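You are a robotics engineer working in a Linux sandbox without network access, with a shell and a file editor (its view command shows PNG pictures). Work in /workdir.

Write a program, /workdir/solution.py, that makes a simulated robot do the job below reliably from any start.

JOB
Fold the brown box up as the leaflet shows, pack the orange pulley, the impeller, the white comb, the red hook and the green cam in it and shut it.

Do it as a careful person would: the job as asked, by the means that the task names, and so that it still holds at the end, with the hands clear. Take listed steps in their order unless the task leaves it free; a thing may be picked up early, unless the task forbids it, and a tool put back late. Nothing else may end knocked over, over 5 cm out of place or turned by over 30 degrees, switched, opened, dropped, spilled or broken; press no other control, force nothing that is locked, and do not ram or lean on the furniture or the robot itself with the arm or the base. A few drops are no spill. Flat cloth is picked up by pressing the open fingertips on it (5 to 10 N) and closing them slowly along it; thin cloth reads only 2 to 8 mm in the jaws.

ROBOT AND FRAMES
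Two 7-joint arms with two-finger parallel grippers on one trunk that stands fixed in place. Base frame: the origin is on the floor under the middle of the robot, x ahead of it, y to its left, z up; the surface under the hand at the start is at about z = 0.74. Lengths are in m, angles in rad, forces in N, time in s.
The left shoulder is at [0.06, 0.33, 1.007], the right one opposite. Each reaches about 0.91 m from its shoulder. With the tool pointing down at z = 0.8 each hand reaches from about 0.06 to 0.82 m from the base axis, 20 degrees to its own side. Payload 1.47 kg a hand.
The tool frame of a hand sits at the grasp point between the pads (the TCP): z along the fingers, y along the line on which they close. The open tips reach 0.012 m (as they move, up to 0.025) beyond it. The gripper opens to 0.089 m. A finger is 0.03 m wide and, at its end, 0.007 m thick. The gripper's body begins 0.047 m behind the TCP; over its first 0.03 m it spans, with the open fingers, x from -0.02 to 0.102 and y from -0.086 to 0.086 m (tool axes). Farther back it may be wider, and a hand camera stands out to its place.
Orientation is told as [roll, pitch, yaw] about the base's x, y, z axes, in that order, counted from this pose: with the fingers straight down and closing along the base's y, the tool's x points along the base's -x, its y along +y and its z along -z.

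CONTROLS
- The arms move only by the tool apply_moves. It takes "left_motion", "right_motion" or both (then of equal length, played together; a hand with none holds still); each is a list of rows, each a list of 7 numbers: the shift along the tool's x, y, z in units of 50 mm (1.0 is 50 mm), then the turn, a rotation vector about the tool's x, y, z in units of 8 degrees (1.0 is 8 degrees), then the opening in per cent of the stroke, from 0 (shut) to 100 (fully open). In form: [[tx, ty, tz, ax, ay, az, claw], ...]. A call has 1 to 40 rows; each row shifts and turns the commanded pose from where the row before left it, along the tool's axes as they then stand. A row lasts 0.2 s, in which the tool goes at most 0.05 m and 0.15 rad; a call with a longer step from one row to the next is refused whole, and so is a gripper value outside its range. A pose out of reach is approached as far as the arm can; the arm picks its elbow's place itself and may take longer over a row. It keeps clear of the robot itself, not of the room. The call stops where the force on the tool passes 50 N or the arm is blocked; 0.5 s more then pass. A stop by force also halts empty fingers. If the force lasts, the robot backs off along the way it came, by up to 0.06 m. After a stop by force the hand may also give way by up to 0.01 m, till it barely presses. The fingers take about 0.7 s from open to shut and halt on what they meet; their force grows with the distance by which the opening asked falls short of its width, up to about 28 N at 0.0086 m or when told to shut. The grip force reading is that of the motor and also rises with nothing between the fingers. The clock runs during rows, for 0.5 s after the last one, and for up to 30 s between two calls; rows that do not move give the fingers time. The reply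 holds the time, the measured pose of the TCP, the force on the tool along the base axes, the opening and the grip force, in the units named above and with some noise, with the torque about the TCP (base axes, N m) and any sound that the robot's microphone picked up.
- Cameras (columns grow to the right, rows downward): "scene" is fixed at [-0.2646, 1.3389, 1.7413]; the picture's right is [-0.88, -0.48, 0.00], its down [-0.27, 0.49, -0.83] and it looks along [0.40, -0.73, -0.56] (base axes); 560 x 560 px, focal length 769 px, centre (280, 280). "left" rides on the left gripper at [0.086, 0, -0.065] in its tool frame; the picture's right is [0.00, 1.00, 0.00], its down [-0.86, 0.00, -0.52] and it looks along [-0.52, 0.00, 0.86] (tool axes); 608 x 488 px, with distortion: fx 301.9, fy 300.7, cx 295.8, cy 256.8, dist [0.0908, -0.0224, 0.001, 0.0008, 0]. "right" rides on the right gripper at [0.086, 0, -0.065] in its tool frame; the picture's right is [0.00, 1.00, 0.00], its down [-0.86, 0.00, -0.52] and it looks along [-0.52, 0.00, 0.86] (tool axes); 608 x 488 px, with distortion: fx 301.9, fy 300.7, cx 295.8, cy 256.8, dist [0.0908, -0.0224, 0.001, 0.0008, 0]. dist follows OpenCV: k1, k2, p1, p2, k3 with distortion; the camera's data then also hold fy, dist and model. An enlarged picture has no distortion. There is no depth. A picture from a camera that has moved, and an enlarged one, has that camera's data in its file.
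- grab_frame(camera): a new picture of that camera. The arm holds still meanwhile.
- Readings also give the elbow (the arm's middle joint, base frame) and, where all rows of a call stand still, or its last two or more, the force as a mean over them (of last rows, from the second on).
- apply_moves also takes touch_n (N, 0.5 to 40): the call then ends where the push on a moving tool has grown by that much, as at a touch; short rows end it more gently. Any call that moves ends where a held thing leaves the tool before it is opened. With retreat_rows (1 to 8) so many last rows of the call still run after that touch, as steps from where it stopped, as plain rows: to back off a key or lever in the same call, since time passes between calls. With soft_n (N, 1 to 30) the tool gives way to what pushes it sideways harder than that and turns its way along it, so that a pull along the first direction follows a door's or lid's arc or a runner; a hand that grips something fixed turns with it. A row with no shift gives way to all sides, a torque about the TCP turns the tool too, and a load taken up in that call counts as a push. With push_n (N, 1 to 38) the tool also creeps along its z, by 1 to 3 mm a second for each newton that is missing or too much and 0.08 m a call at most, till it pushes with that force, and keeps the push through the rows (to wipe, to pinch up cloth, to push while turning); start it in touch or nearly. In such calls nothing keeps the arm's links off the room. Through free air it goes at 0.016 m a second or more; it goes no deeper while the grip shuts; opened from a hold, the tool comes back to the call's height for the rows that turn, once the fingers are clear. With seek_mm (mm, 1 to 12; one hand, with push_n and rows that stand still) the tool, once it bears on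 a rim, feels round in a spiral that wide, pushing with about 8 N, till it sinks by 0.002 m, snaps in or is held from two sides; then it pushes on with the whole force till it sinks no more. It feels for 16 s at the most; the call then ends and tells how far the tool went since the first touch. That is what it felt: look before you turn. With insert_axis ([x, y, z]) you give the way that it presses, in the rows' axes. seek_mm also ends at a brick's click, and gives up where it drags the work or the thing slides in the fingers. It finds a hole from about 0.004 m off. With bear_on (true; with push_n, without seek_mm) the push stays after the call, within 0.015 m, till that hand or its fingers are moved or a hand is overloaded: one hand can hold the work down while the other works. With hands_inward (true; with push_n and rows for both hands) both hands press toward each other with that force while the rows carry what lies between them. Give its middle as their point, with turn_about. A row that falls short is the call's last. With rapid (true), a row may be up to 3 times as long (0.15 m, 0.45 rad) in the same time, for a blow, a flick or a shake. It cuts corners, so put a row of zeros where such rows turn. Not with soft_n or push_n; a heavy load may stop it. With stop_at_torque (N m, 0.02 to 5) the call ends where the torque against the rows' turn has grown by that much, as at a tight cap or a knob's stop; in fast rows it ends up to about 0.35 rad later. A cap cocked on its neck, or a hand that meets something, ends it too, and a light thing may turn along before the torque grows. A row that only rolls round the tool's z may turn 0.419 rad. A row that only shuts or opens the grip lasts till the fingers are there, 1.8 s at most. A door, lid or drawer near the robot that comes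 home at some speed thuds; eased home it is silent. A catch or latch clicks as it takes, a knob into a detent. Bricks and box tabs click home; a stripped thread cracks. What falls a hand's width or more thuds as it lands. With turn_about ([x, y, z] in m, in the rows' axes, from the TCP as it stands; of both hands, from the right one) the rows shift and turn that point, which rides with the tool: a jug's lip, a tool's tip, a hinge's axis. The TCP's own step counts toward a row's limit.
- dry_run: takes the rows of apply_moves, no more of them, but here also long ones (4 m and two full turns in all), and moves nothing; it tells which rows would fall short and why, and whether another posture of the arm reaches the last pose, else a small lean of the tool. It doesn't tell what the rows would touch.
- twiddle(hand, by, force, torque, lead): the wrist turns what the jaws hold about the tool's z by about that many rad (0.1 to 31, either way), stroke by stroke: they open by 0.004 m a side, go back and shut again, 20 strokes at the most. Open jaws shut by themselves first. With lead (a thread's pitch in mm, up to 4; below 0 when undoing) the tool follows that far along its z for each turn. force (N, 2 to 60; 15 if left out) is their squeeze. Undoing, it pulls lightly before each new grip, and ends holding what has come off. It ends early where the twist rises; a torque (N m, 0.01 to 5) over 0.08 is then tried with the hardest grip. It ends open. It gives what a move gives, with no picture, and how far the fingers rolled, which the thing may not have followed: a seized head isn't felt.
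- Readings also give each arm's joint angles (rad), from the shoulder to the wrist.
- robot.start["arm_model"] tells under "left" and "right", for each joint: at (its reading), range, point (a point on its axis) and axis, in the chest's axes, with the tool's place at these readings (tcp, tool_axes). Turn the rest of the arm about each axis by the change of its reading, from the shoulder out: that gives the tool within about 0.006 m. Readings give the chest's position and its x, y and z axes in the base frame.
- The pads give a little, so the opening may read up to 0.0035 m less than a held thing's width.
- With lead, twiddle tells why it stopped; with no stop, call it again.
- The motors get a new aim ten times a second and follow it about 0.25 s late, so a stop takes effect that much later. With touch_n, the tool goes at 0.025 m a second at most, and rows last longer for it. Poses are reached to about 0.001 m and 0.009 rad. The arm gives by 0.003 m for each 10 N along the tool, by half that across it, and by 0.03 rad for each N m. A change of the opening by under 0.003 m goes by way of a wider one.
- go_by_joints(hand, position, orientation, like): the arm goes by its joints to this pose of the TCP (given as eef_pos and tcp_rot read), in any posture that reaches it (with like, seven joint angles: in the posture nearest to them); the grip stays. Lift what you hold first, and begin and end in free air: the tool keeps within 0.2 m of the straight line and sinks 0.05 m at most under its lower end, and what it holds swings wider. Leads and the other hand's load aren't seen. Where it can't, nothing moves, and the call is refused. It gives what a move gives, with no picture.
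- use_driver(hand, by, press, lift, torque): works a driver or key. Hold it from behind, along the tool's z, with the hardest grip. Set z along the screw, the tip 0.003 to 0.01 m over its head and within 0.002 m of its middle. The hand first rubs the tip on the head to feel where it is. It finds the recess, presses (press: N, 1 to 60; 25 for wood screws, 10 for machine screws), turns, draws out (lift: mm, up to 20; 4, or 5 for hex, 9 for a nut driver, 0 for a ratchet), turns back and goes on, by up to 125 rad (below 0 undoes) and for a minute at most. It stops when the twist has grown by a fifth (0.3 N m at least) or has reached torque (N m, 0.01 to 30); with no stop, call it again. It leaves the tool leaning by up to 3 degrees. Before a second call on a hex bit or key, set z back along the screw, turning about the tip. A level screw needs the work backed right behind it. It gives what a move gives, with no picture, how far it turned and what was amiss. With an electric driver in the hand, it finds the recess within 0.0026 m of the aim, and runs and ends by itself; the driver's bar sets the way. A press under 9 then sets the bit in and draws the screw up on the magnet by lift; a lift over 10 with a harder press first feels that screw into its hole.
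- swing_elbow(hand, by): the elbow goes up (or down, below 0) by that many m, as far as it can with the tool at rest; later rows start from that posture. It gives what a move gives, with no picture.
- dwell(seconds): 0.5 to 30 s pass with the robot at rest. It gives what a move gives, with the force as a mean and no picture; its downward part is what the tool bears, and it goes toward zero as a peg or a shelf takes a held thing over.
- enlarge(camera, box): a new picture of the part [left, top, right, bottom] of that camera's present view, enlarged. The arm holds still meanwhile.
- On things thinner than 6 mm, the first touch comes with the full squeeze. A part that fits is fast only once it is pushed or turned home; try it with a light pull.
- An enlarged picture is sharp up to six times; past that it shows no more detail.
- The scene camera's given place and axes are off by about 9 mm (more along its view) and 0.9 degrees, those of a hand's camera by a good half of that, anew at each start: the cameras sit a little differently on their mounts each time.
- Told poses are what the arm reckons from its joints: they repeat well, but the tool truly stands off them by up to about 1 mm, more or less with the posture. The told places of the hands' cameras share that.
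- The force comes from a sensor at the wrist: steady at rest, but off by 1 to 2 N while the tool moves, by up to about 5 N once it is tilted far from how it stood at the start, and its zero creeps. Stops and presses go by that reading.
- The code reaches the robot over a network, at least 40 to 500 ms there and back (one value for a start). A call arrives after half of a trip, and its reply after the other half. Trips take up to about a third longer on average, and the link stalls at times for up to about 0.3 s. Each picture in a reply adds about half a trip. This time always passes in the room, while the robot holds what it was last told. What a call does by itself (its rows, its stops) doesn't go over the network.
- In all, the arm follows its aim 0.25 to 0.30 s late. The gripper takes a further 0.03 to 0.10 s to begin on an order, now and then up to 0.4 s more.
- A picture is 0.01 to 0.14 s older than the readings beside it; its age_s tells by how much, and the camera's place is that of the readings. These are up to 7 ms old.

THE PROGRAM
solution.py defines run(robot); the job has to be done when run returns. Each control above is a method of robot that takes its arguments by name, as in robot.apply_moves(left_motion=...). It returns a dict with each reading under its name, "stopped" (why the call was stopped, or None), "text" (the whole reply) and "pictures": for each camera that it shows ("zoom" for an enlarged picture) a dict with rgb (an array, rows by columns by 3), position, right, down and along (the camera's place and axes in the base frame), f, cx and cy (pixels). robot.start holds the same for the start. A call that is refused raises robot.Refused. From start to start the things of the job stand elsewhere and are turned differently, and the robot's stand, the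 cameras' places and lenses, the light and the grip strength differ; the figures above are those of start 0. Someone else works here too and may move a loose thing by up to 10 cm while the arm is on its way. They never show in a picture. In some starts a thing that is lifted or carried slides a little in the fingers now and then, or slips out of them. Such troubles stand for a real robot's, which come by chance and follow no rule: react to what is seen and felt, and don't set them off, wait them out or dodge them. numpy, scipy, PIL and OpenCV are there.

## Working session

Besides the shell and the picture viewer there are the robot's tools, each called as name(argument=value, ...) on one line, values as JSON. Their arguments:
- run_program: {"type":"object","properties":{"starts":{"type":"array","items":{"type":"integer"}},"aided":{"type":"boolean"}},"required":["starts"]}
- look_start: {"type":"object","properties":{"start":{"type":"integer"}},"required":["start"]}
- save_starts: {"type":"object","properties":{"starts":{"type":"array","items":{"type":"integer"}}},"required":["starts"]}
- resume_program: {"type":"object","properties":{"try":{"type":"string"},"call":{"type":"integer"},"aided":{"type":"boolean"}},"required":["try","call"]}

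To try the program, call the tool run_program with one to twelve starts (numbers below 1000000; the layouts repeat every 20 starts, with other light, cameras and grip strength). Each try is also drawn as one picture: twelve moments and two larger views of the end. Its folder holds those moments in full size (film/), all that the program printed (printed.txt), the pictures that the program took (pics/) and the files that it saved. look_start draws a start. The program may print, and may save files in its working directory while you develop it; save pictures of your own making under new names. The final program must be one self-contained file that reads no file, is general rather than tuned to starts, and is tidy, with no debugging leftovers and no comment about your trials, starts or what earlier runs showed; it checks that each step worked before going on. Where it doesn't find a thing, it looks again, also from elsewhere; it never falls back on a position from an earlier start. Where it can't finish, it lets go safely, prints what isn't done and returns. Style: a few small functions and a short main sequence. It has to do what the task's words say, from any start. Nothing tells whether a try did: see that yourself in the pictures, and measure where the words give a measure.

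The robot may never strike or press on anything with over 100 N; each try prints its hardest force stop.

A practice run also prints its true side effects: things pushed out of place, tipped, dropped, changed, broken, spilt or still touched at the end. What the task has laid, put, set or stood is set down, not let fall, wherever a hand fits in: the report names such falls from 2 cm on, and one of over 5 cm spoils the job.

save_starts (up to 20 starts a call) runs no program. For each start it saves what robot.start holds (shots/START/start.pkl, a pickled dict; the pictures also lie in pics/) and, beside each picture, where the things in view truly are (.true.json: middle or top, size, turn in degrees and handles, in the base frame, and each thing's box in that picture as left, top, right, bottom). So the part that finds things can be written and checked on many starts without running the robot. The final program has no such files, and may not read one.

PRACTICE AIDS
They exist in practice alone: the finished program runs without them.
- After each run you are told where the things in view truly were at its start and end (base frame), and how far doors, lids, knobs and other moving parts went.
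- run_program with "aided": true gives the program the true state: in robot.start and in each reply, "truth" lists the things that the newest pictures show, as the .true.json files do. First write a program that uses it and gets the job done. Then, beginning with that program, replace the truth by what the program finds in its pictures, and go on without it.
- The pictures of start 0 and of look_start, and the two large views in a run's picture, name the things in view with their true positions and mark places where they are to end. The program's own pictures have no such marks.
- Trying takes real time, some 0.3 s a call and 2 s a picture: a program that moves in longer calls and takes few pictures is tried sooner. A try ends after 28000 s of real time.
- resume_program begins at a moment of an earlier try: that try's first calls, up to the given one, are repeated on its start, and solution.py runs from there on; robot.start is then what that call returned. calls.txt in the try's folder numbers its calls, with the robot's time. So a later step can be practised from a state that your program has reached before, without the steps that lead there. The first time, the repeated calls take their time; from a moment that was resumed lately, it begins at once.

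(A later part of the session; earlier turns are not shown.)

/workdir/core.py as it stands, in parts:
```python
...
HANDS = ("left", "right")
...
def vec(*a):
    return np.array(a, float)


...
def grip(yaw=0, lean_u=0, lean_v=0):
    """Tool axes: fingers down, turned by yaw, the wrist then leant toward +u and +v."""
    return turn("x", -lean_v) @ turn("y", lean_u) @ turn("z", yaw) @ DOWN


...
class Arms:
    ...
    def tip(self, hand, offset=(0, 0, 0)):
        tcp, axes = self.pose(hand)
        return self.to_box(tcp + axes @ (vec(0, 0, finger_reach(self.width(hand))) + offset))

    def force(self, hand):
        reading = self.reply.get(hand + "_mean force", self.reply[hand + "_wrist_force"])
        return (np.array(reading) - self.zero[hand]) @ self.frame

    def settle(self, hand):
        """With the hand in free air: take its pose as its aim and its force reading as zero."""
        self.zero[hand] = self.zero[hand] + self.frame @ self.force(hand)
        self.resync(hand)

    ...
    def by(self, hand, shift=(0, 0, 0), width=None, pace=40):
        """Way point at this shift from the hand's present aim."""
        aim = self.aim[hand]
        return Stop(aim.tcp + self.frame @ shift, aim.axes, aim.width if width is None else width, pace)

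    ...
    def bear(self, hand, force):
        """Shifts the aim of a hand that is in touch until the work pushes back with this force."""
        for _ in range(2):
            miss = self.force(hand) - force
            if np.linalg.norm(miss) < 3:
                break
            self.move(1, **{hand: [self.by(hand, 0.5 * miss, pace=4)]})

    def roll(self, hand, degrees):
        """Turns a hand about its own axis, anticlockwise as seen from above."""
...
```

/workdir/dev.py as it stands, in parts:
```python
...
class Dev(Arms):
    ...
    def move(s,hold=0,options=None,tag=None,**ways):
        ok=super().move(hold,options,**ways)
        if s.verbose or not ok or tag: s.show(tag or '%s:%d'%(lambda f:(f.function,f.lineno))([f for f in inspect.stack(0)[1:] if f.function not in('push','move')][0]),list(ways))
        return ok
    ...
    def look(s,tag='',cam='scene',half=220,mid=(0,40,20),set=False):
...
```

run_program(starts=[10], aided=true)

```text
start 10: the program ran to its end; ended at 145 s after 67 calls; force stops 1, the hardest at 50 N; side effects: order box is still touched; picture: runs/016_start10/film.png
truly, at the start (base frame, m): brown box middle [0.4, 0.18, 0.741], turned 1.0 degrees; orange pulley middle [0.331, -0.085, 0.748], turned 23.0 degrees; brown box inside top [0.4, 0.182, 0.743], turned 1.0 degrees; impeller middle [0.444, -0.093, 0.748], turned 101.0 degrees; white comb middle [0.584, 0.038, 0.748], turned -97.0 degrees; red hook middle [0.455, -0.177, 0.748], turned 105.0 degrees; green cam middle [0.368, -0.194, 0.748], turned -44.0 degrees; brown box right side middle [0.513, 0.182, 0.741], turned to -0.0 degrees (shut 90.0, open 0.0); brown box right back ear middle [0.511, 0.29, 0.741], turned to 0.0 degrees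 (shut 90.0, open 0.0); brown box back wall middle [0.398, 0.288, 0.741], turned to -0.0 degrees (shut 90.0, open 0.0); yellow plug middle [0.434, -0.276, 0.745], turned -90.0 degrees; brown box right front ear middle [0.516, 0.075, 0.741], turned to -0.0 degrees (shut 90.0, open 0.0); brown box right lid wing middle [0.498, 0.397, 0.741], turned to 0.0 degrees (shut 90.0, open 0.0); brown box front wall middle [0.403, 0.072, 0.741], turned to -0.0 degrees (shut 90.0, open 0.0); yellow plug middle [0.434, -0.324, 0.745], turned -90.0 degrees; brown box lid middle [0.396, 0.391, 0.741], turned to 0.0 degrees (shut 90.0, open 0.0)
truly, at the end (base frame, m): brown box middle [0.419, 0.186, 0.741], turned 1.0 degrees; brown box inside top [0.419, 0.188, 0.743], turned 1.0 degrees; impeller middle [0.444, -0.093, 0.748], turned 101.0 degrees; white comb middle [0.584, 0.038, 0.748], turned -97.0 degrees; red hook middle [0.455, -0.177, 0.748], turned 105.0 degrees; brown box back wall middle [0.417, 0.294, 0.741], turned to 0.2 degrees (shut 90.0, open 0.0); brown box right back ear middle [0.493, 0.265, 0.779], turned to 90.1 degrees (shut 90.0, open 0.0); brown box right front ear middle [0.496, 0.109, 0.779], turned to 90.6 degrees (shut 90.0, open 0.0); brown box right side middle [0.52, 0.188, 0.764], turned to 59.5 degrees (shut 90.0, open 0.0); brown box front wall middle [0.422, 0.078, 0.742], turned to 0.4 degrees (shut 90.0, open 0.0); brown box left back ear middle [0.304, 0.291, 0.742], turned to 0.1 degrees (shut 90.0, open 0.0); brown box left side middle [0.306, 0.184, 0.742], turned to 0.6 degrees (shut 90.0, open 0.0); brown box wall top middle [0.422, 0.048, 0.742], turned to 0.2 degrees (shut 90.0, open 0.0); brown box inner wall middle [0.423, 0.018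, 0.742], turned to 0.4 degrees (shut 90.0, open 0.0); brown box lid middle [0.415, 0.397, 0.742], turned to -0.2 degrees (shut 90.0, open 0.0); brown box left front ear middle [0.309, 0.076, 0.742], turned to 0.0 degrees (shut 90.0, open 0.0)
truly, parts that move: brown box right side turns from 90 (shut) to 0 (open) degrees: -0 at the start, -0 to 138.5 on the way, 59.5 at the end; brown box right back ear turns from 90 (shut) to 0 (open) degrees: 0 at the start, -6.8 to 172 on the way, 90.1 at the end; brown box back wall turns from 90 (shut) to 0 (open) degrees: -0 at the start, -0 to 0.2 on the way, 0.2 at the end; brown box right front ear turns from 90 (shut) to 0 (open) degrees: -0 at the start, -6.8 to 172 on the way, 90.6 at the end; brown box right lid wing turns from 90 (shut) to 0 (open) degrees: 0 at the start, 0 to 0 on the way, 0 at the end; brown box front wall turns from 90 (shut) to 0 (open) degrees: -0 at the start, -0 to 0.4 on the way, 0.4 at the end; brown box lid turns from 90 (shut) to 0 (open) degrees: 0 at the start, -0.2 to 0 on the way, -0.2 at the end; brown box left side turns from 90 (shut) to 0 (open) degrees: -0 at the start, -0 to 1 on the way, 0.6 at the end
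0.9 -0.6 6.1) e(-1 -1 0) F(0 0 0)
[54.7] lift_edge:14 L(155.0 0.5 2.4) e(8 1 4) F(13 -0 0)
[55.8] bear:119 L(154.8 0.6 0.9) e(7 1 4) F(13 0 1)
[59.4] lift_edge:18 L(163.3 0.3 1.4) e(0 0 0) F(-0 -0 -0)
[65.1] fold_side:25 L(71.3 0.0 30.3) e(5 0 6) F(5 1 7)
[67.0] fold_side:26 L(112.0 0.6 85.2) e(0 1 0) F(-0 0 0)
[70.2] let_up:9 R(-44.2 3.1 92.5) e(-0 1 -1) F(0 0 -0)
   LOOK  ([0.0, 2.0, 1.0], 1.0, 0) {'right side': 71}
   frame [418. 184. 740.] 1.0
[72.3] ears:38 L(-0.0 130.3 100.2) e(-0 0 0) F(-0 0 0) R(-0.2 -48.9 99.3) e(-0 1 -1) F(0 0 -0)
[73.7] hold_down:4 R(-0.6 -48.9 11.5) e(-1 1 -0) F(0 0 0)
[75.8] hold_down:5 R(1.5 -48.5 3.6) e(1 1 13) F(-7 -8 23)
[77.1] bear:119 R(1.5 -48.5 3.8) e(5 5 13) F(-1 1 20)
[78.3] bear:119 R(1.5 -48.5 3.7) e(5 4 16) F(-1 -1 24)
[80.7] ear:33 L(-133.9 96.7 20.2) e(-0 1 0) F(0 0 0)
[84.6] ear:34 L(-75.4 36.9 20.1) e(0 0 0) F(0 0 0)
[86.2] ear:36 L(-53.1 25.2 90.4) e(0 1 0) F(0 0 0)
[88.9] ear:33 L(134.1 96.4 19.9) e(0 0 -0) F(0 -0 0)
[92.8] ear:34 L(75.8 36.6 20.1) e(0 0 0) F(-1 1 0)
[94.5] ear:36 L(53.4 25.1 90.2) e(-0 1 0) F(0 0 -0)
   LOOK  ([1.0, 2.0, 1.0], 1.0, 0) {'rbe': 90, 'right side': 55}
[97.1] let_up:9 R(1.1 -48.6 92.6) e(-1 -0 -1) F(-0 -0 -0)
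[98.6] ears:38 R(0.8 -130.1 100.0) e(1 -0 -0) F(-0 0 0) L(0.3 50.5 100.2) e(0 0 0) F(0 0 0)
[100.0] hold_down:4 L(1.1 51.2 11.8) e(1 1 -0) F(-0 -0 -0)
[102.1] hold_down:5 L(-0.2 49.3 3.4) e(-0 -0 12) F(-12 3 35)
[103.4] bear:119 L(-0.2 49.3 3.8) e(5 -2 8) F(4 -1 15)
[104.8] bear:119 L(-0.2 49.3 3.5) e(4 -1 12) F(-3 -0 29)
[107.3] ear:33 R(-134.2 -96.8 18.9) e(-1 -1 -1) F(-1 -0 0)
[111.2] ear:34 R(-75.5 -36.7 20.1) e(-0 -0 0) F(-0 -0 0)
[112.7] ear:36 R(-54.0 -24.7 90.3) e(-1 -0 0) F(-0 -0 0)
[115.6] ear:33 R(133.9 -95.5 20.5) e(0 1 0) F(-0 -0 0)
[119.8] ear:34 R(75.3 -36.5 20.5) e(-0 -0 0) F(-1 -1 0)
[121.4] ear:36 R(52.9 -24.4 91.1) e(-1 0 1) F(-1 -0 0)
   LOOK  ([1.0, 2.0, 1.0], 1.0, 0) {'rbe': 90, 'rfe': 91, 'right side': 60}
[123.8] run:17 R(-0.2 -220.2 119.8) e(-0 -0 -0) F(-0 0 1)
[128.4] lift_edge:13 R(0.2 -213.2 6.4) e(0 0 0) F(-1 -0 1)
[131.0] lift_edge:14 R(0.9 -205.0 0.3) e(1 -3 2) F(-2 -9 9)
[132.2] bear:119 R(0.9 -205.1 0.4) e(2 -3 -1) F(3 -5 1)
[133.3] bear:119 R(0.9 -205.0 0.4) e(0 -4 0) F(1 -8 3)
[137.9] lift_edge:18 R(-0.0 -213.4 0.8) e(-0 -0 -0) F(0 0 -0)
   LOOK  ([1.0, 2.0, 1.0], 1.0, 0) {'rbe': 90, 'right side': 60}
[144.3] front_wall:46 R(-0.4 -79.1 94.6) e(-0 1 -1) F(-0 -0 -0)
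   LOOK  ([1.0, 2.0, 1.0], 1.0, 0) {'rbe': 90, 'rfe': 91, 'right side': 60}
```

```bash
cd /workdir; head -42 runs/016_start10/printed.txt
```

```text
[2.9] run:6 L(-160.4 29.7 149.7) e(-0 -0 -0) F(0 0 0) R(45.8 -200.6 201.2) e(1 -1 1) F(-0 -0 0)
[8.4] hold_down:4 R(46.2 -0.4 12.8) e(1 -0 1) F(0 -0 -0)
[10.6] hold_down:5 R(46.6 0.8 3.8) e(2 0 13) F(-6 -6 22)
[11.9] bear:119 R(46.6 0.7 3.9) e(7 3 14) F(5 3 18)
[13.0] bear:119 R(46.6 0.8 3.8) e(7 2 18) F(2 -1 24)
[14.6] lift_edge:13 L(-162.3 0.2 6.2) e(-1 0 0) F(-0 -0 0)
[16.7] lift_edge:14 L(-154.3 -0.2 0.3) e(0 0 0) F(1 1 4) stopped in row 8 (left hand): the force on the tool passed its limit at 50 N (the readings are from after the stop); the commanded pose is now the mea
[18.1] bear:119 L(-149.0 0.6 -0.0) e(-1 0 -1) F(-3 1 2)
[19.4] bear:119 L(-143.1 0.9 0.2) e(-1 0 0) F(-3 1 1)
[22.7] lift_edge:18 L(-150.9 -0.4 0.9) e(0 -0 -0) F(0 1 0)
[28.5] fold_side:25 L(-54.4 -0.2 24.0) e(0 -0 0) F(0 -0 0)
[30.4] fold_side:26 L(-100.4 0.1 85.4) e(-0 0 0) F(0 1 0)
[31.9] let_up:9 R(47.1 0.6 93.2) e(-0 0 -2) F(-0 0 -0)
   LOOK  ([18.0, 2.0, 1.0], 1.0, 0) {}
   frame [418. 182. 740.] 1.0
[34.6] run:9 L(-60.1 119.5 150.1) e(-0 -0 0) F(0 0 0) R(0.8 -99.7 118.9) e(1 0 -1) F(-0 0 0)
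[42.3] run:11 R(-44.5 -0.6 88.8) e(0 -1 -1) F(-1 0 0)
[44.2] run:12 L(160.9 99.5 119.1) e(1 -1 -1) F(0 0 0)
[45.7] hold_down:4 R(-44.2 -0.4 11.8) e(1 -0 -0) F(-0 0 0)
[47.8] hold_down:5 R(-43.1 1.8 3.9) e(2 2 13) F(-4 -6 20)
[48.9] bear:119 R(-43.0 1.9 3.7) e(1 5 15) F(-5 -4 24)
[50.1] bear:119 R(-43.0 1.9 3.8) e(1 7 16) F(-3 1 22)
[52.0] lift_edge:13 L(160.9 -0.6 6.1) e(-1 -1 0) F(0 0 0)
[54.7] lift_edge:14 L(155.0 0.5 2.4) e(8 1 4) F(13 -0 0)
[55.8] bear:119 L(154.8 0.6 0.9) e(7 1 4) F(13 0 1)
[59.4] lift_edge:18 L(163.3 0.3 1.4) e(0 0 0) F(-0 -0 -0)
[65.1] fold_side:25 L(71.3 0.0 30.3) e(5 0 6) F(5 1 7)
[67.0] fold_side:26 L(112.0 0.6 85.2) e(0 1 0) F(-0 0 0)
[70.2] let_up:9 R(-44.2 3.1 92.5) e(-0 1 -1) F(0 0 -0)
   LOOK  ([0.0, 2.0, 1.0], 1.0, 0) {'right side': 71}
   frame [418. 184. 740.] 1.0
[72.3] ears:38 L(-0.0 130.3 100.2) e(-0 0 0) F(-0 0 0) R(-0.2 -48.9 99.3) e(-0 1 -1) F(0 0 -0)
[73.7] hold_down:4 R(-0.6 -48.9 11.5) e(-1 1 -0) F(0 0 0)
[75.8] hold_down:5 R(1.5 -48.5 3.6) e(1 1 13) F(-7 -8 23)
[77.1] bear:119 R(1.5 -48.5 3.8) e(5 5 13) F(-1 1 20)
[78.3] bear:119 R(1.5 -48.5 3.7) e(5 4 16) F(-1 -1 24)
[80.7] ear:33 L(-133.9 96.7 20.2) e(-0 1 0) F(0 0 0)
[84.6] ear:34 L(-75.4 36.9 20.1) e(0 0 0) F(0 0 0)
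[86.2] ear:36 L(-53.1 25.2 90.4) e(0 1 0) F(0 0 0)
[88.9] ear:33 L(134.1 96.4 19.9) e(0 0 -0) F(0 -0 0)
[92.8] ear:34 L(75.8 36.6 20.1) e(0 0 0) F(-1 1 0)
[94.5] ear:36 L(53.4 25.1 90.2) e(-0 1 0) F(0 0 -0)
```

```bash
cd /workdir; head -14 runs/016_start10/calls.txt | cut -c1-400; ls runs/016_start10 runs/016_start10/film; grep -n "stopped" runs/015_start10/calls.txt | cut -c1-600
```

```text
1 2.9 s apply_moves
2 6.1 s apply_moves
3 8.4 s apply_moves
4 10.6 s apply_moves
5 11.9 s apply_moves
6 13.0 s apply_moves
7 14.6 s apply_moves
8 16.7 s apply_moves
9 18.1 s apply_moves
10 19.4 s apply_moves
11 22.7 s apply_moves
12 28.5 s apply_moves
13 30.4 s apply_moves
14 31.9 s apply_moves
runs/016_start10:
calls.txt
film
film.png
pics
printed.txt
solution.py

runs/016_start10/film:
00_0s.png
01_12s.png
02_28s.png
03_40s.png
04_52s.png
05_65s.png
06_70s.png
07_85s.png
08_99s.png
09_111s.png
10_127s.png
11_145s.png
```

View /workdir/runs/016_start10/film.png

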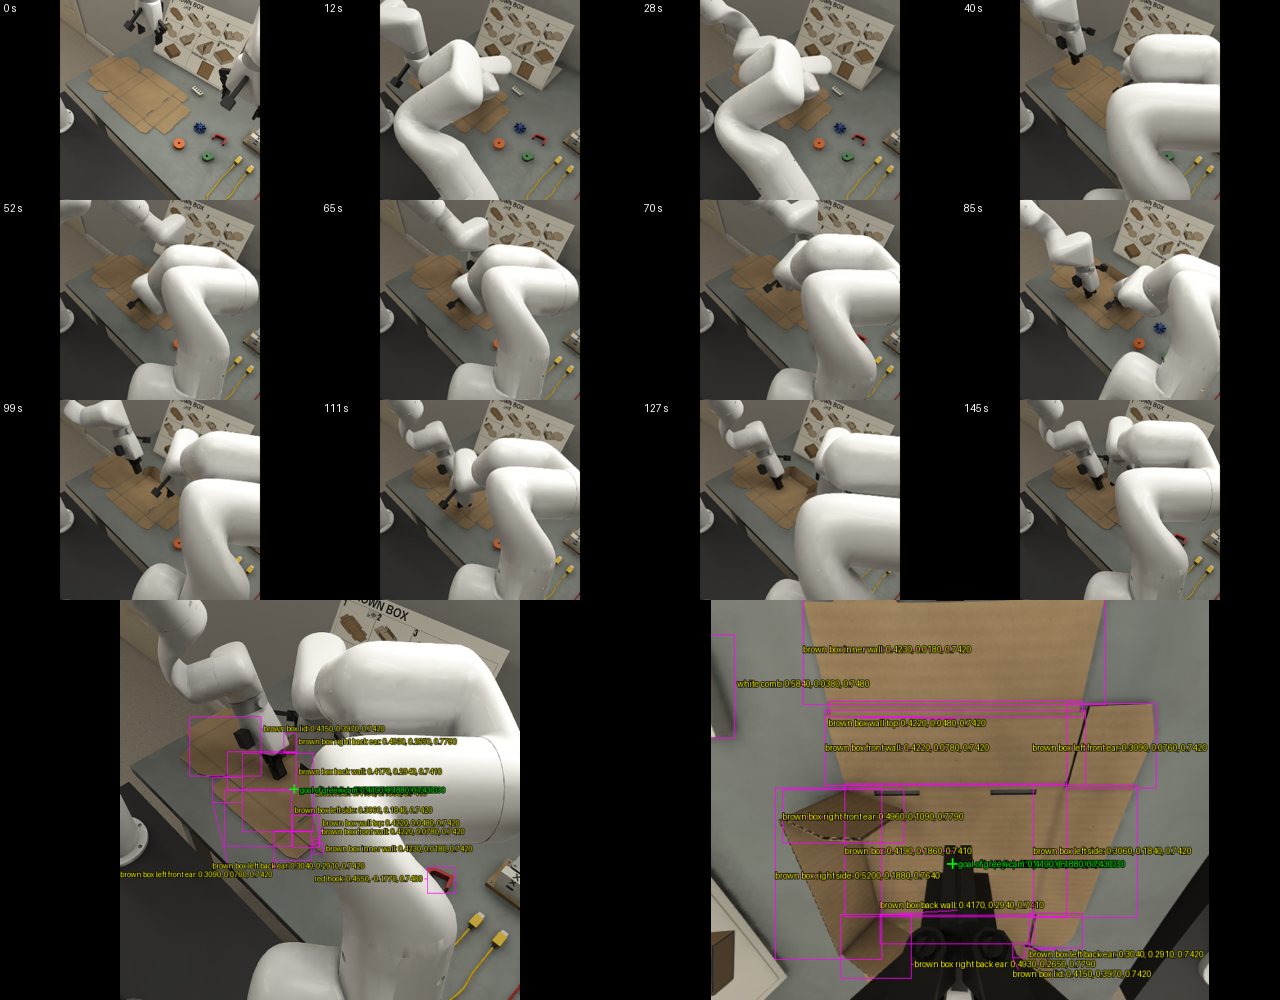

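```bash
cd /workdir; cat > solution.py <<'E'
import sys; sys.path.insert(0,'/workdir')
from dev import *
from steps import *
def run(robot):
    a=Dev(robot,10); a.verbose=False
    out=-U; hinge=86.5*out
    for yaw,lu,v,z in [(0,0,0,-1.2),(0,0,20,0.6),(12,0,-20,-1.2),(0,4,0,-1.2),(45,0,10,-1.2),(0,0,10,-1.2)]:
        axes=grip(yaw,lu); 
        corners=np.array([(x,y,0) for x in(-15,15) for y in(-4,4)],float); nose=corners[np.argmin(corners@axes.T@out+1e-3*corners@axes.T@Z)]
        at=lambda d,z,pace=40: a.at(hinge+d*out+z*Z+v*V,axes,0,pace,nose)
        a.move(left=[at(60,8)]); a.settle('left'); o=f'yaw {yaw} lean {lu} z {z}:'
        def go(*w):
            ok=a.move(0,left=list(w)); p=a.tip('left',nose); f=a.force('left')
            return ok,f' [{(p-hinge)@out:.1f},{p[2]:.1f} F{f@out:.0f},{f[2]:.0f}]'
        for w in [at(60,z,3),at(54,z,2.5),at(51,z,2.5),at(48,z,2.5),at(45,z,2.5),at(45,z+3,3),at(45,z+6,3),at(44.5,z+10,3)]:
            ok,t=go(w); o+=t
            if not ok: break
        print(o)
        if not ok: a.move(right=[a.by('right',-13*Z-5*U,pace=4)],tag='again')
        a.move(left=[at(61,8,8)])
    a.look()
E
```

```text
(no output)
```

resume_program(try="runs/016_start10", call=7, aided=true)

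```text
start 10: the program ran to its end; ended at 71 s after 45 calls; force stops 3, the hardest at 50 N; side effects: order box is still touched; picture: runs/017_start10/film.png
truly, at the start (base frame, m): brown box middle [0.4, 0.18, 0.741], turned 1.0 degrees; orange pulley middle [0.331, -0.085, 0.748], turned 23.0 degrees; brown box inside top [0.4, 0.182, 0.743], turned 1.0 degrees; impeller middle [0.444, -0.093, 0.748], turned 101.0 degrees; white comb middle [0.584, 0.038, 0.748], turned -97.0 degrees; red hook middle [0.455, -0.177, 0.748], turned 105.0 degrees; green cam middle [0.368, -0.194, 0.748], turned -44.0 degrees; brown box right side middle [0.513, 0.182, 0.741], turned to -0.0 degrees (shut 90.0, open 0.0); brown box right back ear middle [0.511, 0.29, 0.741], turned to 0.0 degrees (shut 90.0, open 0.0); brown box back wall middle [0.398, 0.288, 0.741], turned to -0.0 degrees (shut 90.0, open 0.0); yellow plug middle [0.434, -0.276, 0.745], turned -90.0 degrees; brown box right front ear middle [0.516, 0.075, 0.741], turned to -0.0 degrees (shut 90.0, open 0.0); brown box right lid wing middle [0.498, 0.397, 0.741], turned to 0.0 degrees (shut 90.0, open 0.0); brown box front wall middle [0.403, 0.072, 0.741], turned to -0.0 degrees (shut 90.0, open 0.0); yellow plug middle [0.434, -0.324, 0.745], turned -90.0 degrees; brown box lid middle [0.396, 0.391, 0.741], turned to 0.0 degrees (shut 90.0, open 0.0)
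truly, at the end (base frame, m): brown box middle [0.404, 0.184, 0.741], turned 0.0 degrees; orange pulley middle [0.331, -0.085, 0.748], turned 23.0 degrees; brown box inside top [0.404, 0.185, 0.743], turned 0.0 degrees; impeller middle [0.444, -0.093, 0.748], turned 101.0 degrees; white comb middle [0.584, 0.038, 0.748], turned -97.0 degrees; red hook middle [0.455, -0.177, 0.748], turned 105.0 degrees; green cam middle [0.368, -0.194, 0.748], turned -44.0 degrees; brown box left side middle [0.29, 0.183, 0.742], turned to 0.2 degrees (shut 90.0, open 0.0); brown box right side middle [0.517, 0.184, 0.742], turned to 0.1 degrees (shut 90.0, open 0.0); brown box front wall middle [0.404, 0.075, 0.742], turned to 0.0 degrees (shut 90.0, open 0.0); brown box left back ear middle [0.29, 0.291, 0.742], turned to 0.0 degrees (shut 90.0, open 0.0); brown box right front ear middle [0.517, 0.076, 0.742], turned to 0.0 degrees (shut 90.0, open 0.0); brown box left front ear middle [0.291, 0.076, 0.742], turned to -0.0 degrees (shut 90.0, open 0.0); brown box back wall middle [0.403, 0.292, 0.741], turned to 0.0 degrees (shut 90.0, open 0.0); brown box wall top middle [0.404, 0.045, 0.742], turned to -0.0 degrees (shut 90.0, open 0.0); brown box right back ear middle [0.516, 0.292, 0.742], turned to 0.1 degrees (shut 90.0, open 0.0)
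truly, parts that move: brown box right side turns from 90 (shut) to 0 (open) degrees: -0 at the start, -0 to 0.1 on the way, 0.1 at the end; brown box right back ear turns from 90 (shut) to 0 (open) degrees: 0 at the start, 0 to 0.1 on the way, 0.1 at the end; brown box back wall turns from 90 (shut) to 0 (open) degrees: -0 at the start, -0 to 0.1 on the way, 0 at the end; brown box right front ear turns from 90 (shut) to 0 (open) degrees: -0 at the start, -0 to -0 on the way, 0 at the end; brown box right lid wing turns from 90 (shut) to 0 (open) degrees: 0 at the start, 0 to 0 on the way, 0 at the end; brown box front wall turns from 90 (shut) to 0 (open) degrees: -0 at the start, -0 to -0 on the way, 0 at the end; brown box lid turns from 90 (shut) to 0 (open) degrees: 0 at the start, 0 to 0 on the way, 0 at the end; brown box left side turns from 90 (shut) to 0 (open) degrees: -0 at the start, -0 to 8.9 on the way, 0.2 at the end
yaw 0 lean 0 z -1.2: [60.1,0.0 F1,4] [54.0,0.1 F1,3] [51.9,0.1 F3,4] [51.8,0.1 F11,8] [51.8,0.2 F17,15] [51.5,-0.1 F13,4] [51.0,2.1 F11,-0] [50.5,6.1 F10,-1]
yaw 0 lean 0 z 0.6: [59.7,1.1 F-0,-0] [53.8,0.5 F-0,-0] [51.2,1.0 F-0,0] [50.6,0.2 F5,2] [50.5,0.1 F10,2] [50.7,1.6 F8,-0] [50.1,4.7 F8,-1] [49.5,8.4 F8,-1]
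[40.5] go:13 L(-162.3 -19.0 0.3) e(0 0 0) F(-0 0 1) stopped in row 4 (left hand): the force on the tool passed its limit at 50 N (the readings are from after the stop); the commanded pose is now the mea
yaw 12 lean 0 z -1.2: [60.3,0.2 F0,1]
[42.1] again R(47.6 1.2 4.1) e(5 -0 12) F(-2 -5 19)
[47.3] go:13 L(-157.4 4.3 1.4) e(0 0 0) F(0 0 1) stopped in row 3 (left hand): the force on the tool passed its limit at 50 N (the readings are from after the stop); the commanded pose is now the mea
yaw 0 lean 4 z -1.2: [59.1,0.1 F1,5] [55.9,0.4 F-0,1]
[48.8] again R(47.4 1.7 4.2) e(5 -0 12) F(-2 -5 19)
[55.0] go:13 L(-154.5 3.0 0.2) e(0 0 0) F(-0 0 1) stopped in row 3 (left hand): the force on the tool passed its limit at 50 N (the readings are from after the stop); the commanded pose is now the mea
yaw 45 lean 0 z -1.2: [59.6,0.2 F1,8] [54.5,0.2 F0,1]
[56.6] again R(47.8 2.1 4.1) e(5 -0 12) F(-0 -3 19)
yaw 0 lean 0 z -1.2: [60.3,0.3 F2,7] [54.7,0.2 F5,8] [51.0,0.2 F2,6] [49.8,0.1 F7,10] [49.9,0.1 F14,12] [49.1,0.1 F8,2] [49.1,2.2 F6,-1] [48.4,6.5 F6,-2]
   LOOK  ([4.0, 4.0, 1.0], 0.0, 0) {}
```

```bash
cd /workdir; cat > solution.py <<'E'
import sys; sys.path.insert(0,'/workdir')
from dev import *
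from steps import *
def run(robot):
    a=Dev(robot); a.verbose=False; a.show=lambda *x,**k:None; shown=False
    for (u,v),yaw0 in [((-165,-60),0),((-195,-60),0),((-190,100),0),((175,-20),180)]:
        if yaw0: a.move(left=[a.at((-100,100,120),grip())]); a.roll('left',180); a.move(left=[a.at((u,v,100),grip(180))])
        for yaw,lu,w in [(0,0,0),(12,0,0),(0,4,0),(12,0,6),(0,0,6)]:
            axes=grip(yaw+yaw0,lu); corners=np.array([(x,y,0) for x in(-15,15) for y in(-4,4)],float); nose=corners[np.argmin(corners@axes.T@Z)]
            at=lambda dv,z,pace=40: a.at(vec(u,v+dv,z)+axes@nose*vec(1,1,0),axes,w,pace,nose)
            a.move(left=[at(0,40),at(0,6)] if yaw==0==lu==w else [at(0,6)]); a.settle('left'); o=f'at {u},{v} yaw {yaw} lean {lu} w {w}:'
            for way in [[at(0,-1.2,3)],None]:
                ok=a.move(0,left=way or [a.by('left',8*U,pace=2.5)]); f=a.force('left'); o+=f" [{a.tip('left',nose)[2]:.1f} F{f[0]:.0f},{f[2]:.0f}]"
                if not ok:
                    o+=' STOP'
                    if not shown: print(a.reply['text'][:900]); shown=True
                    break
            print(o); a.move(left=[a.by('left',8*Z)])
        a.move(left=[a.by('left',40*Z)])
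E
```

```text
(no output)
```

run_program(starts=[10], aided=true)

```text
start 10: the program ran to its end; ended at 109 s after 84 calls; force stops 0; side effects: none; picture: runs/018_start10/film.png
truly, at the start (base frame, m): brown box middle [0.4, 0.18, 0.741], turned 1.0 degrees; orange pulley middle [0.331, -0.085, 0.748], turned 23.0 degrees; brown box inside top [0.4, 0.182, 0.743], turned 1.0 degrees; impeller middle [0.444, -0.093, 0.748], turned 101.0 degrees; white comb middle [0.584, 0.038, 0.748], turned -97.0 degrees; red hook middle [0.455, -0.177, 0.748], turned 105.0 degrees; green cam middle [0.368, -0.194, 0.748], turned -44.0 degrees; brown box right side middle [0.513, 0.182, 0.741], turned to -0.0 degrees (shut 90.0, open 0.0); brown box right back ear middle [0.511, 0.29, 0.741], turned to 0.0 degrees (shut 90.0, open 0.0); brown box back wall middle [0.398, 0.288, 0.741], turned to -0.0 degrees (shut 90.0, open 0.0); yellow plug middle [0.434, -0.276, 0.745], turned -90.0 degrees; brown box right front ear middle [0.516, 0.075, 0.741], turned to -0.0 degrees (shut 90.0, open 0.0); brown box right lid wing middle [0.498, 0.397, 0.741], turned to 0.0 degrees (shut 90.0, open 0.0); brown box front wall middle [0.403, 0.072, 0.741], turned to -0.0 degrees (shut 90.0, open 0.0); yellow plug middle [0.434, -0.324, 0.745], turned -90.0 degrees; brown box lid middle [0.396, 0.391, 0.741], turned to 0.0 degrees (shut 90.0, open 0.0)
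truly, at the end (base frame, m): brown box middle [0.4, 0.18, 0.741], turned 1.0 degrees; orange pulley middle [0.331, -0.085, 0.748], turned 23.0 degrees; brown box inside top [0.4, 0.182, 0.743], turned 1.0 degrees; impeller middle [0.444, -0.093, 0.748], turned 101.0 degrees; white comb middle [0.584, 0.038, 0.748], turned -97.0 degrees; red hook middle [0.455, -0.177, 0.748], turned 105.0 degrees; green cam middle [0.368, -0.194, 0.748], turned -44.0 degrees; brown box right side middle [0.513, 0.182, 0.741], turned to -0.0 degrees (shut 90.0, open 0.0); brown box right front ear middle [0.516, 0.075, 0.741], turned to -0.0 degrees (shut 90.0, open 0.0); box leaflet middle [0.751, 0.185, 0.873], turned -86.0 degrees; brown box right back ear middle [0.511, 0.29, 0.741], turned to 0.0 degrees (shut 90.0, open 0.0); brown box front wall middle [0.403, 0.072, 0.741], turned to -0.0 degrees (shut 90.0, open 0.0); brown box wall top middle [0.403, 0.042, 0.741], turned to -0.0 degrees (shut 90.0, open 0.0); brown box back wall middle [0.398, 0.288, 0.741], turned to -0.0 degrees (shut 90.0, open 0.0); brown box inner wall middle [0.404, 0.012, 0.741], turned to -0.0 degrees (shut 90.0, open 0.0); brown box right lid wing middle [0.498, 0.397, 0.741], turned to 0.0 degrees (shut 90.0, open 0.0)
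truly, parts that move: brown box right side turns from 90 (shut) to 0 (open) degrees: -0 at the start, -0 to -0 on the way, -0 at the end; brown box right back ear turns from 90 (shut) to 0 (open) degrees: 0 at the start, 0 to 0 on the way, 0 at the end; brown box back wall turns from 90 (shut) to 0 (open) degrees: -0 at the start, -0 to -0 on the way, -0 at the end; brown box right front ear turns from 90 (shut) to 0 (open) degrees: -0 at the start, -0 to -0 on the way, -0 at the end; brown box right lid wing turns from 90 (shut) to 0 (open) degrees: 0 at the start, 0 to 0 on the way, 0 at the end; brown box front wall turns from 90 (shut) to 0 (open) degrees: -0 at the start, -0 to -0 on the way, -0 at the end; brown box lid turns from 90 (shut) to 0 (open) degrees: 0 at the start, 0 to 0 on the way, 0 at the end; brown box left front ear turns from 90 (shut) to 0 (open) degrees: -0 at the start, -0 to -0 on the way, -0 at the end
at -165,-60 yaw 0 lean 0 w 0: [0.2 F-1,6] [0.1 F-2,4]
at -165,-60 yaw 12 lean 0 w 0: [0.2 F-2,6] [0.2 F-5,8]
at -165,-60 yaw 0 lean 4 w 0: [0.2 F-3,8] [0.3 F-6,10]
at -165,-60 yaw 12 lean 0 w 6: [0.4 F-0,4] [0.4 F-2,4]
at -165,-60 yaw 0 lean 0 w 6: [0.6 F-0,3] [0.1 F-5,9]
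at -195,-60 yaw 0 lean 0 w 0: [0.4 F-1,4] [0.2 F-4,7]
at -195,-60 yaw 12 lean 0 w 0: [0.3 F1,5] [0.4 F-4,8]
at -195,-60 yaw 0 lean 4 w 0: [0.1 F-1,5] [0.0 F-4,8]
at -195,-60 yaw 12 lean 0 w 6: [0.2 F-0,6] [0.3 F-4,6]
at -195,-60 yaw 0 lean 0 w 6: [0.2 F-1,5] [0.3 F-4,7]
t: 56.6
left_eef_pos: [0.2111, 0.268, 0.7997]
left_tcp_rot: [0.003, 0.009, 0.016]
left_wrist_force: [0.0, 0.4, 0.3]
left_moment: [-0.06, 0.0, 0.0]
left_width: 0.0
left_grasp_force: 23.2
left_joint angles: [1.21, -2.016, -1.408, 3.157, -1.393, 2.019, -1.895]
left_elbow: [0.0138, 0.5989, 0.8892]
left hand out of reach, approached as far as the arm can: row 3 (row 3: joint 2, 4 at its end (1 is at the shoulder); short by 0.004 m and 0.0 rad)
right_eef_pos: [0.4098, -0.2156, 1.0359]
right_tcp_rot: [-0.002, -0.002, 0.004]
right_wrist_force: [-0.3, 0.1, 0.3]
right_moment: [-0.01, -0.05, 0.0]
right_width: 0.0888
right_grasp_force: 0.0
right_joint angles: [1.379, -0.616, -0.822, 2.194, -0.445, 1.414, -2.412]
right_elbow: [0.071, -0.4751, 1.2669]
left joints allow a turn about the tool's z of: [0.0, -4.887]
chest position: [-0.0, -0.0001, 1.0069]
chest axes: [[1.0, 0.0, 0.0], [0.0, 1.0, 0.0], [0.
at -190,100 yaw 0 lean 0 w 0: [35.3 F0,0] STOP
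at -190,100 yaw 12 lean 0 w 0: [29.7 F-0,-0] STOP
at -190,100 yaw 0 lean 4 w 0: [9.3 F-0,0] [9.7 F-0,0]
at -190,100 yaw 12 lean 0 w 6: [16.3 F0,-0] [15.9 F0,0]
at -190,100 yaw 0 lean 0 w 6: [23.7 F-0,0] STOP
at 175,-20 yaw 0 lean 0 w 0: [0.1 F0,0] [0.2 F-0,1]
at 175,-20 yaw 12 lean 0 w 0: [-0.1 F1,1] [-0.1 F-2,3]
at 175,-20 yaw 0 lean 4 w 0: [0.2 F-0,3] [-0.1 F-1,3]
at 175,-20 yaw 12 lean 0 w 6: [0.2 F-2,4] [0.3 F-3,4]
at 175,-20 yaw 0 lean 0 w 6: [0.1 F0,3] [0.3 F-2,4]
```

```bash
cd /workdir
cat > steps.py <<'E'
from core import *
U,V,Z=np.eye(3)
def hold_down(arms,hand,point,axes,brace=(0,0,0)):
    arms.move(**{hand:[arms.at(point+85*Z,axes),arms.at(point+12*Z,axes)]}); arms.settle(hand)
    arms.move(1,**{hand:[arms.at(point+2*Z,axes,pace=4),arms.at(point-7*Z,axes,pace=4)]})
    arms.bear(hand,25*Z+brace)
def let_up(arms,hand,height=90):
    tip=arms.tip(hand); axes=arms.frame.T@arms.aim[hand].axes
    arms.move(**{hand:[arms.at(tip+3*Z,axes,pace=5),arms.at(tip+height*Z,axes)]})
def lift_edge(arms,hand,hinge,out,length,axes,newtons,rise):
    nose=(-15*np.sign(axes[:,0]@out),0,0)
    def at(d,z,pace=40): return arms.at(hinge+d*out+z*Z,axes,0,pace,nose)
    arms.move(**{hand:[at(length+7,85),at(length+7,6)]}); arms.settle(hand)
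    arms.move(1,**{hand:[at(length+7,-0.7,3),at(length-0.5*newtons,-1.2,2.5)]})
    arms.bear(hand,newtons*out+2*Z)
    edge=(arms.tip(hand,nose)-hinge)@out
    way=[arms.by(hand,z*Z-(length-np.sqrt(length**2-z*z))*out,pace=4) for z in np.linspace(0,rise,5)[1:]]
    if length>100:
        for w in [arms.by(hand,z*Z,pace=3) for z in(2,4,7)]+way: arms.move(**{hand:[w]})
    else: arms.move(**{hand:way})
    arms.move(**{hand:[at(edge+8,rise,8),at(edge+8,1,15)]})
    return lambda d,z,pace=40: at(d+edge-length,z,pace)
def fold_side(arms,s,top=155):
    out=s*U; hand,holder=HANDS[::s]
    hold_down(arms,holder,-45*out,grip(90-90*s,0,-25*s),-4*out)
    at=lift_edge(arms,hand,86.5*out,out,53,grip(90+90*s),13,28)
    way=[at(46,1,5)]+[at(53*c-7,53*n-10,6) for c,n in map(polar,range(20,56,7))]
    arms.move(1,**{hand:way+[at(42*c+1.5*n,1.5+42*n-1.5*c,10) for c,n in map(polar,np.linspace(70,top,8))]})
    arms.move(**{hand:[at(-15,50,15),at(10,90,20)]})
    let_up(arms,holder); arms.look(set=True)
def ear(arms,hand,s,e,axes):
    def at(du,dv,z=20,width=76,pace=15): return arms.at((s*(92+du+42),e*(78.5+dv),z),axes,width,pace)
    arms.move(**{hand:[at(42,38,90,pace=40),at(42,38,pace=25)]})
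    arms.move(**{hand:[at(-10,38),at(-40,25),at(-42,-10),at(-40,-35)]})
    arms.move(2,**{hand:[at(-50,-35,width=8,pace=4)]})
    arms.move(**{hand:[at(-48,-35,width=50,pace=1),at(-48,-35,90,50,30)]})
def ears(arms,hand,holder,e,axes,hold_axes):
    arms.move(**{hand:[arms.at((0,e*130,100),axes,76)],holder:[arms.at((0,-e*50,100),hold_axes)]})
    hold_down(arms,holder,vec(0,-e*50,0),hold_axes)
    for s in (-1,1): ear(arms,hand,s,e,axes)
    arms.look()
def front_wall(arms):
    axes=grip(90)
    at=lift_edge(arms,'right',-81.5*V,-V,110,axes,10,45); arms.look()
    way=[at(104,8,5)]+[at(110*c-7,110*n-14,8) for c,n in map(polar,range(16,56,7))]
    arms.move(1,right=way+[at(95*c+1.5*n,1.5+95*n-1.5*c,10) for c,n in map(polar,np.linspace(60,100,5))]); arms.look()
E
cat > solution.py <<'E'
import sys; sys.path.insert(0,'/workdir')
from dev import *
from steps import *
def run(robot):
    a=Dev(robot)
    a.move(left=[a.at((45,100,200),grip())],right=[a.at((-160,-150,150),grip())])
    a.roll('left',180)
    fold_side(a,-1)
    fold_side(a,1)
    a.move(left=[a.at((60,130,120),grip(180))]); a.roll('left',90)
    ears(a,'left','right',1,grip(270),grip(0,0,-25))
    let_up(a,'right')
    a.move(right=[a.at((0,-180,120),grip(0))]); a.roll('right',-270)
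    ears(a,'right','left',-1,grip(90),grip(180,0,25))
    a.move(right=[a.at((0,-215,100),grip(90))])
    front_wall(a)
E
```

```text
(no output)
```

run_program(starts=[10], aided=true)

```text
start 10: the program ran to its end; ended at 156 s after 77 calls; force stops 1, the hardest at 50 N; side effects: order box is still touched; picture: runs/019_start10/film.png
truly, at the start (base frame, m): brown box middle [0.4, 0.18, 0.741], turned 1.0 degrees; orange pulley middle [0.331, -0.085, 0.748], turned 23.0 degrees; brown box inside top [0.4, 0.182, 0.743], turned 1.0 degrees; impeller middle [0.444, -0.093, 0.748], turned 101.0 degrees; white comb middle [0.584, 0.038, 0.748], turned -97.0 degrees; red hook middle [0.455, -0.177, 0.748], turned 105.0 degrees; green cam middle [0.368, -0.194, 0.748], turned -44.0 degrees; brown box right side middle [0.513, 0.182, 0.741], turned to -0.0 degrees (shut 90.0, open 0.0); brown box right back ear middle [0.511, 0.29, 0.741], turned to 0.0 degrees (shut 90.0, open 0.0); brown box back wall middle [0.398, 0.288, 0.741], turned to -0.0 degrees (shut 90.0, open 0.0); yellow plug middle [0.434, -0.276, 0.745], turned -90.0 degrees; brown box right front ear middle [0.516, 0.075, 0.741], turned to -0.0 degrees (shut 90.0, open 0.0); brown box right lid wing middle [0.498, 0.397, 0.741], turned to 0.0 degrees (shut 90.0, open 0.0); brown box front wall middle [0.403, 0.072, 0.741], turned to -0.0 degrees (shut 90.0, open 0.0); yellow plug middle [0.434, -0.324, 0.745], turned -90.0 degrees; brown box lid middle [0.396, 0.391, 0.741], turned to 0.0 degrees (shut 90.0, open 0.0)
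truly, at the end (base frame, m): brown box middle [0.468, 0.177, 0.741], turned -7.0 degrees; brown box inside top [0.468, 0.179, 0.743], turned -7.0 degrees; impeller middle [0.509, -0.157, 0.748], turned 105.0 degrees; white comb middle [0.594, 0.029, 0.748], turned -124.0 degrees; red hook middle [0.455, -0.177, 0.748], turned 105.0 degrees; green cam middle [0.368, -0.194, 0.748], turned -44.0 degrees; brown box back wall middle [0.482, 0.284, 0.742], turned to 0.3 degrees (shut 90.0, open 0.0); brown box left back ear middle [0.382, 0.297, 0.764], turned to 0.5 degrees (shut 90.0, open 0.0); brown box left side middle [0.368, 0.19, 0.764], turned to 56.3 degrees (shut 90.0, open 0.0); brown box left front ear middle [0.382, 0.114, 0.78], turned to 99.5 degrees (shut 90.0, open 0.0); brown box front wall middle [0.454, 0.07, 0.742], turned to -0.0 degrees (shut 90.0, open 0.0); brown box wall top middle [0.45, 0.04, 0.742], turned to -0.0 degrees (shut 90.0, open 0.0); brown box lid middle [0.495, 0.387, 0.742], turned to -0.3 degrees (shut 90.0, open 0.0); brown box inner wall middle [0.446, 0.011, 0.742], turned to -0.0 degrees (shut 90.0, open 0.0); brown box right back ear middle [0.594, 0.269, 0.742], turned to 0.9 degrees (shut 90.0, open 0.0); brown box left lid wing middle [0.394, 0.403, 0.742], turned to 0.3 degrees (shut 90.0, open 0.0)
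truly, parts that move: brown box right side turns from 90 (shut) to 0 (open) degrees: -0 at the start, -0.2 to 0.1 on the way, 0.1 at the end; brown box right back ear turns from 90 (shut) to 0 (open) degrees: 0 at the start, 0 to 2.2 on the way, 0.9 at the end; brown box back wall turns from 90 (shut) to 0 (open) degrees: -0 at the start, -0 to 0.3 on the way, 0.3 at the end; brown box right front ear turns from 90 (shut) to 0 (open) degrees: -0 at the start, -0 to 1.7 on the way, 0.9 at the end; brown box right lid wing turns from 90 (shut) to 0 (open) degrees: 0 at the start, 0 to 0.1 on the way, 0.1 at the end; brown box front wall turns from 90 (shut) to 0 (open) degrees: -0 at the start, -0 to 0.6 on the way, -0 at the end; brown box lid turns from 90 (shut) to 0 (open) degrees: 0 at the start, -0.3 to 0 on the way, -0.3 at the end; brown box left front ear turns from 90 (shut) to 0 (open) degrees: -0 at the start, -17.6 to 172 on the way, 99.5 at the end
the readings are from after the stop); the commanded pose is now the m
[78.4] ear:35 L(-84.4 44.4 19.7) e(-0 1 -0) F(8 -1 -23) w8.4
[80.9] ear:36 L(-85.7 45.0 89.8) e(0 2 -0) F(9 -1 -23) w50.0
[83.8] ear:33 L(174.6 118.7 19.0) e(-1 2 -1) F(9 -1 -23) w76.4
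[86.9] ear:34 L(93.4 45.1 19.7) e(-1 2 -0) F(8 -2 -23) w76.4
[88.9] ear:35 L(82.9 45.0 19.5) e(-1 2 -1) F(9 -2 -23) w7.3
[91.4] ear:36 L(85.3 45.3 89.2) e(-1 2 -1) F(9 -1 -23) w50.0
   LOOK  ([28.0, -10.0, 1.0], -7.0, 0) {'lfe': -6, 'left side': 73}
[93.2] let_up:9 R(4.5 -53.0 92.8) e(0 -0 -2) F(0 -0 0)
[94.9] run:13 R(0.2 -180.3 118.8) e(0 -0 -1) F(-0 -0 0)
[101.5] ears:38 R(0.1 -129.0 98.4) e(0 1 -2) F(-0 -0 0) w76.4 L(-0.1 51.8 100.2) e(-0 2 0) F(9 -1 -23)
[102.8] hold_down:4 L(-1.4 51.9 11.2) e(-1 2 -1) F(9 -2 -23)
[104.9] hold_down:5 L(1.1 49.3 2.9) e(1 -1 10) F(-7 6 26)
[106.3] bear:119 L(1.2 49.3 3.1) e(4 -3 10) F(3 -3 19)
[107.4] bear:119 L(1.2 49.3 2.8) e(3 -2 12) F(-3 2 28)
[109.7] ear:33 R(-175.9 -116.0 18.8) e(0 0 -1) F(-0 -0 1) w76.4
[113.7] ear:34 R(-93.0 -43.7 18.4) e(1 -0 -2) F(0 -0 1) w76.4
[116.2] ear:35 R(-71.7 -46.6 21.6) e(12 -3 2) F(11 -2 3) w18.9
[119.7] ear:36 R(-85.6 -43.6 87.4) e(0 -0 -3) F(-0 -0 1) w49.7
[122.5] ear:33 R(176.7 -116.0 20.0) e(1 0 -0) F(-2 -0 4) w76.4
[125.6] ear:34 R(94.1 -43.5 18.5) e(-0 0 -2) F(-0 -0 1) w76.4
[127.5] ear:35 R(84.7 -43.5 18.5) e(1 -0 -2) F(-0 -0 0) w8.1
[130.2] ear:36 R(86.0 -43.8 88.9) e(-0 -0 -1) F(-0 -0 1) w50.0
   LOOK  ([29.0, -11.0, 1.0], -7.0, 0) {'lfe': 100, 'left side': 56}
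[133.0] run:15 R(0.2 -214.4 98.1) e(0 1 -2) F(-0 -0 0)
[134.3] lift_edge:13 R(0.7 -213.0 3.8) e(1 1 -2) F(-0 -0 1)
[136.7] lift_edge:14 R(2.6 -203.3 2.8) e(2 -2 4) F(0 -4 7)
[137.8] bear:119 R(1.4 -199.2 3.0) e(1 -1 2) F(0 -2 4)
[138.9] bear:119 R(0.3 -194.8 3.3) e(0 -0 1) F(0 -1 2)
[139.9] lift_edge:19 R(-0.1 -194.2 4.6) e(-0 1 1) F(-0 -0 -0)
[140.8] lift_edge:19 R(-0.4 -194.6 6.5) e(-1 0 0) F(-0 -0 -0)
[141.8] lift_edge:19 R(0.3 -194.7 9.3) e(0 -0 0) F(-0 -0 -0)
[142.9] lift_edge:19 R(-0.0 -194.4 13.6) e(-0 -0 0) F(-0 -0 -0)
[144.2] lift_edge:19 R(0.0 -192.3 25.5) e(-0 0 1) F(-0 -0 -0)
[145.5] lift_edge:19 R(-0.6 -189.3 36.7) e(-1 0 1) F(-0 -0 -0)
[147.2] lift_edge:19 R(0.1 -185.5 47.8) e(-0 -0 1) F(-0 -0 -0)
[149.2] lift_edge:21 R(0.1 -202.1 3.1) e(-0 1 2) F(-1 -1 4)
   LOOK  ([29.0, -11.0, 1.0], -7.0, 0) {'lfe': 100, 'left side': 56}
[155.6] front_wall:46 R(-0.3 -69.5 95.8) e(-0 0 0) F(0 -0 -0)
   LOOK  ([29.0, -11.0, 1.0], -7.0, 0) {'lfe': 100, 'left side': 56}
```

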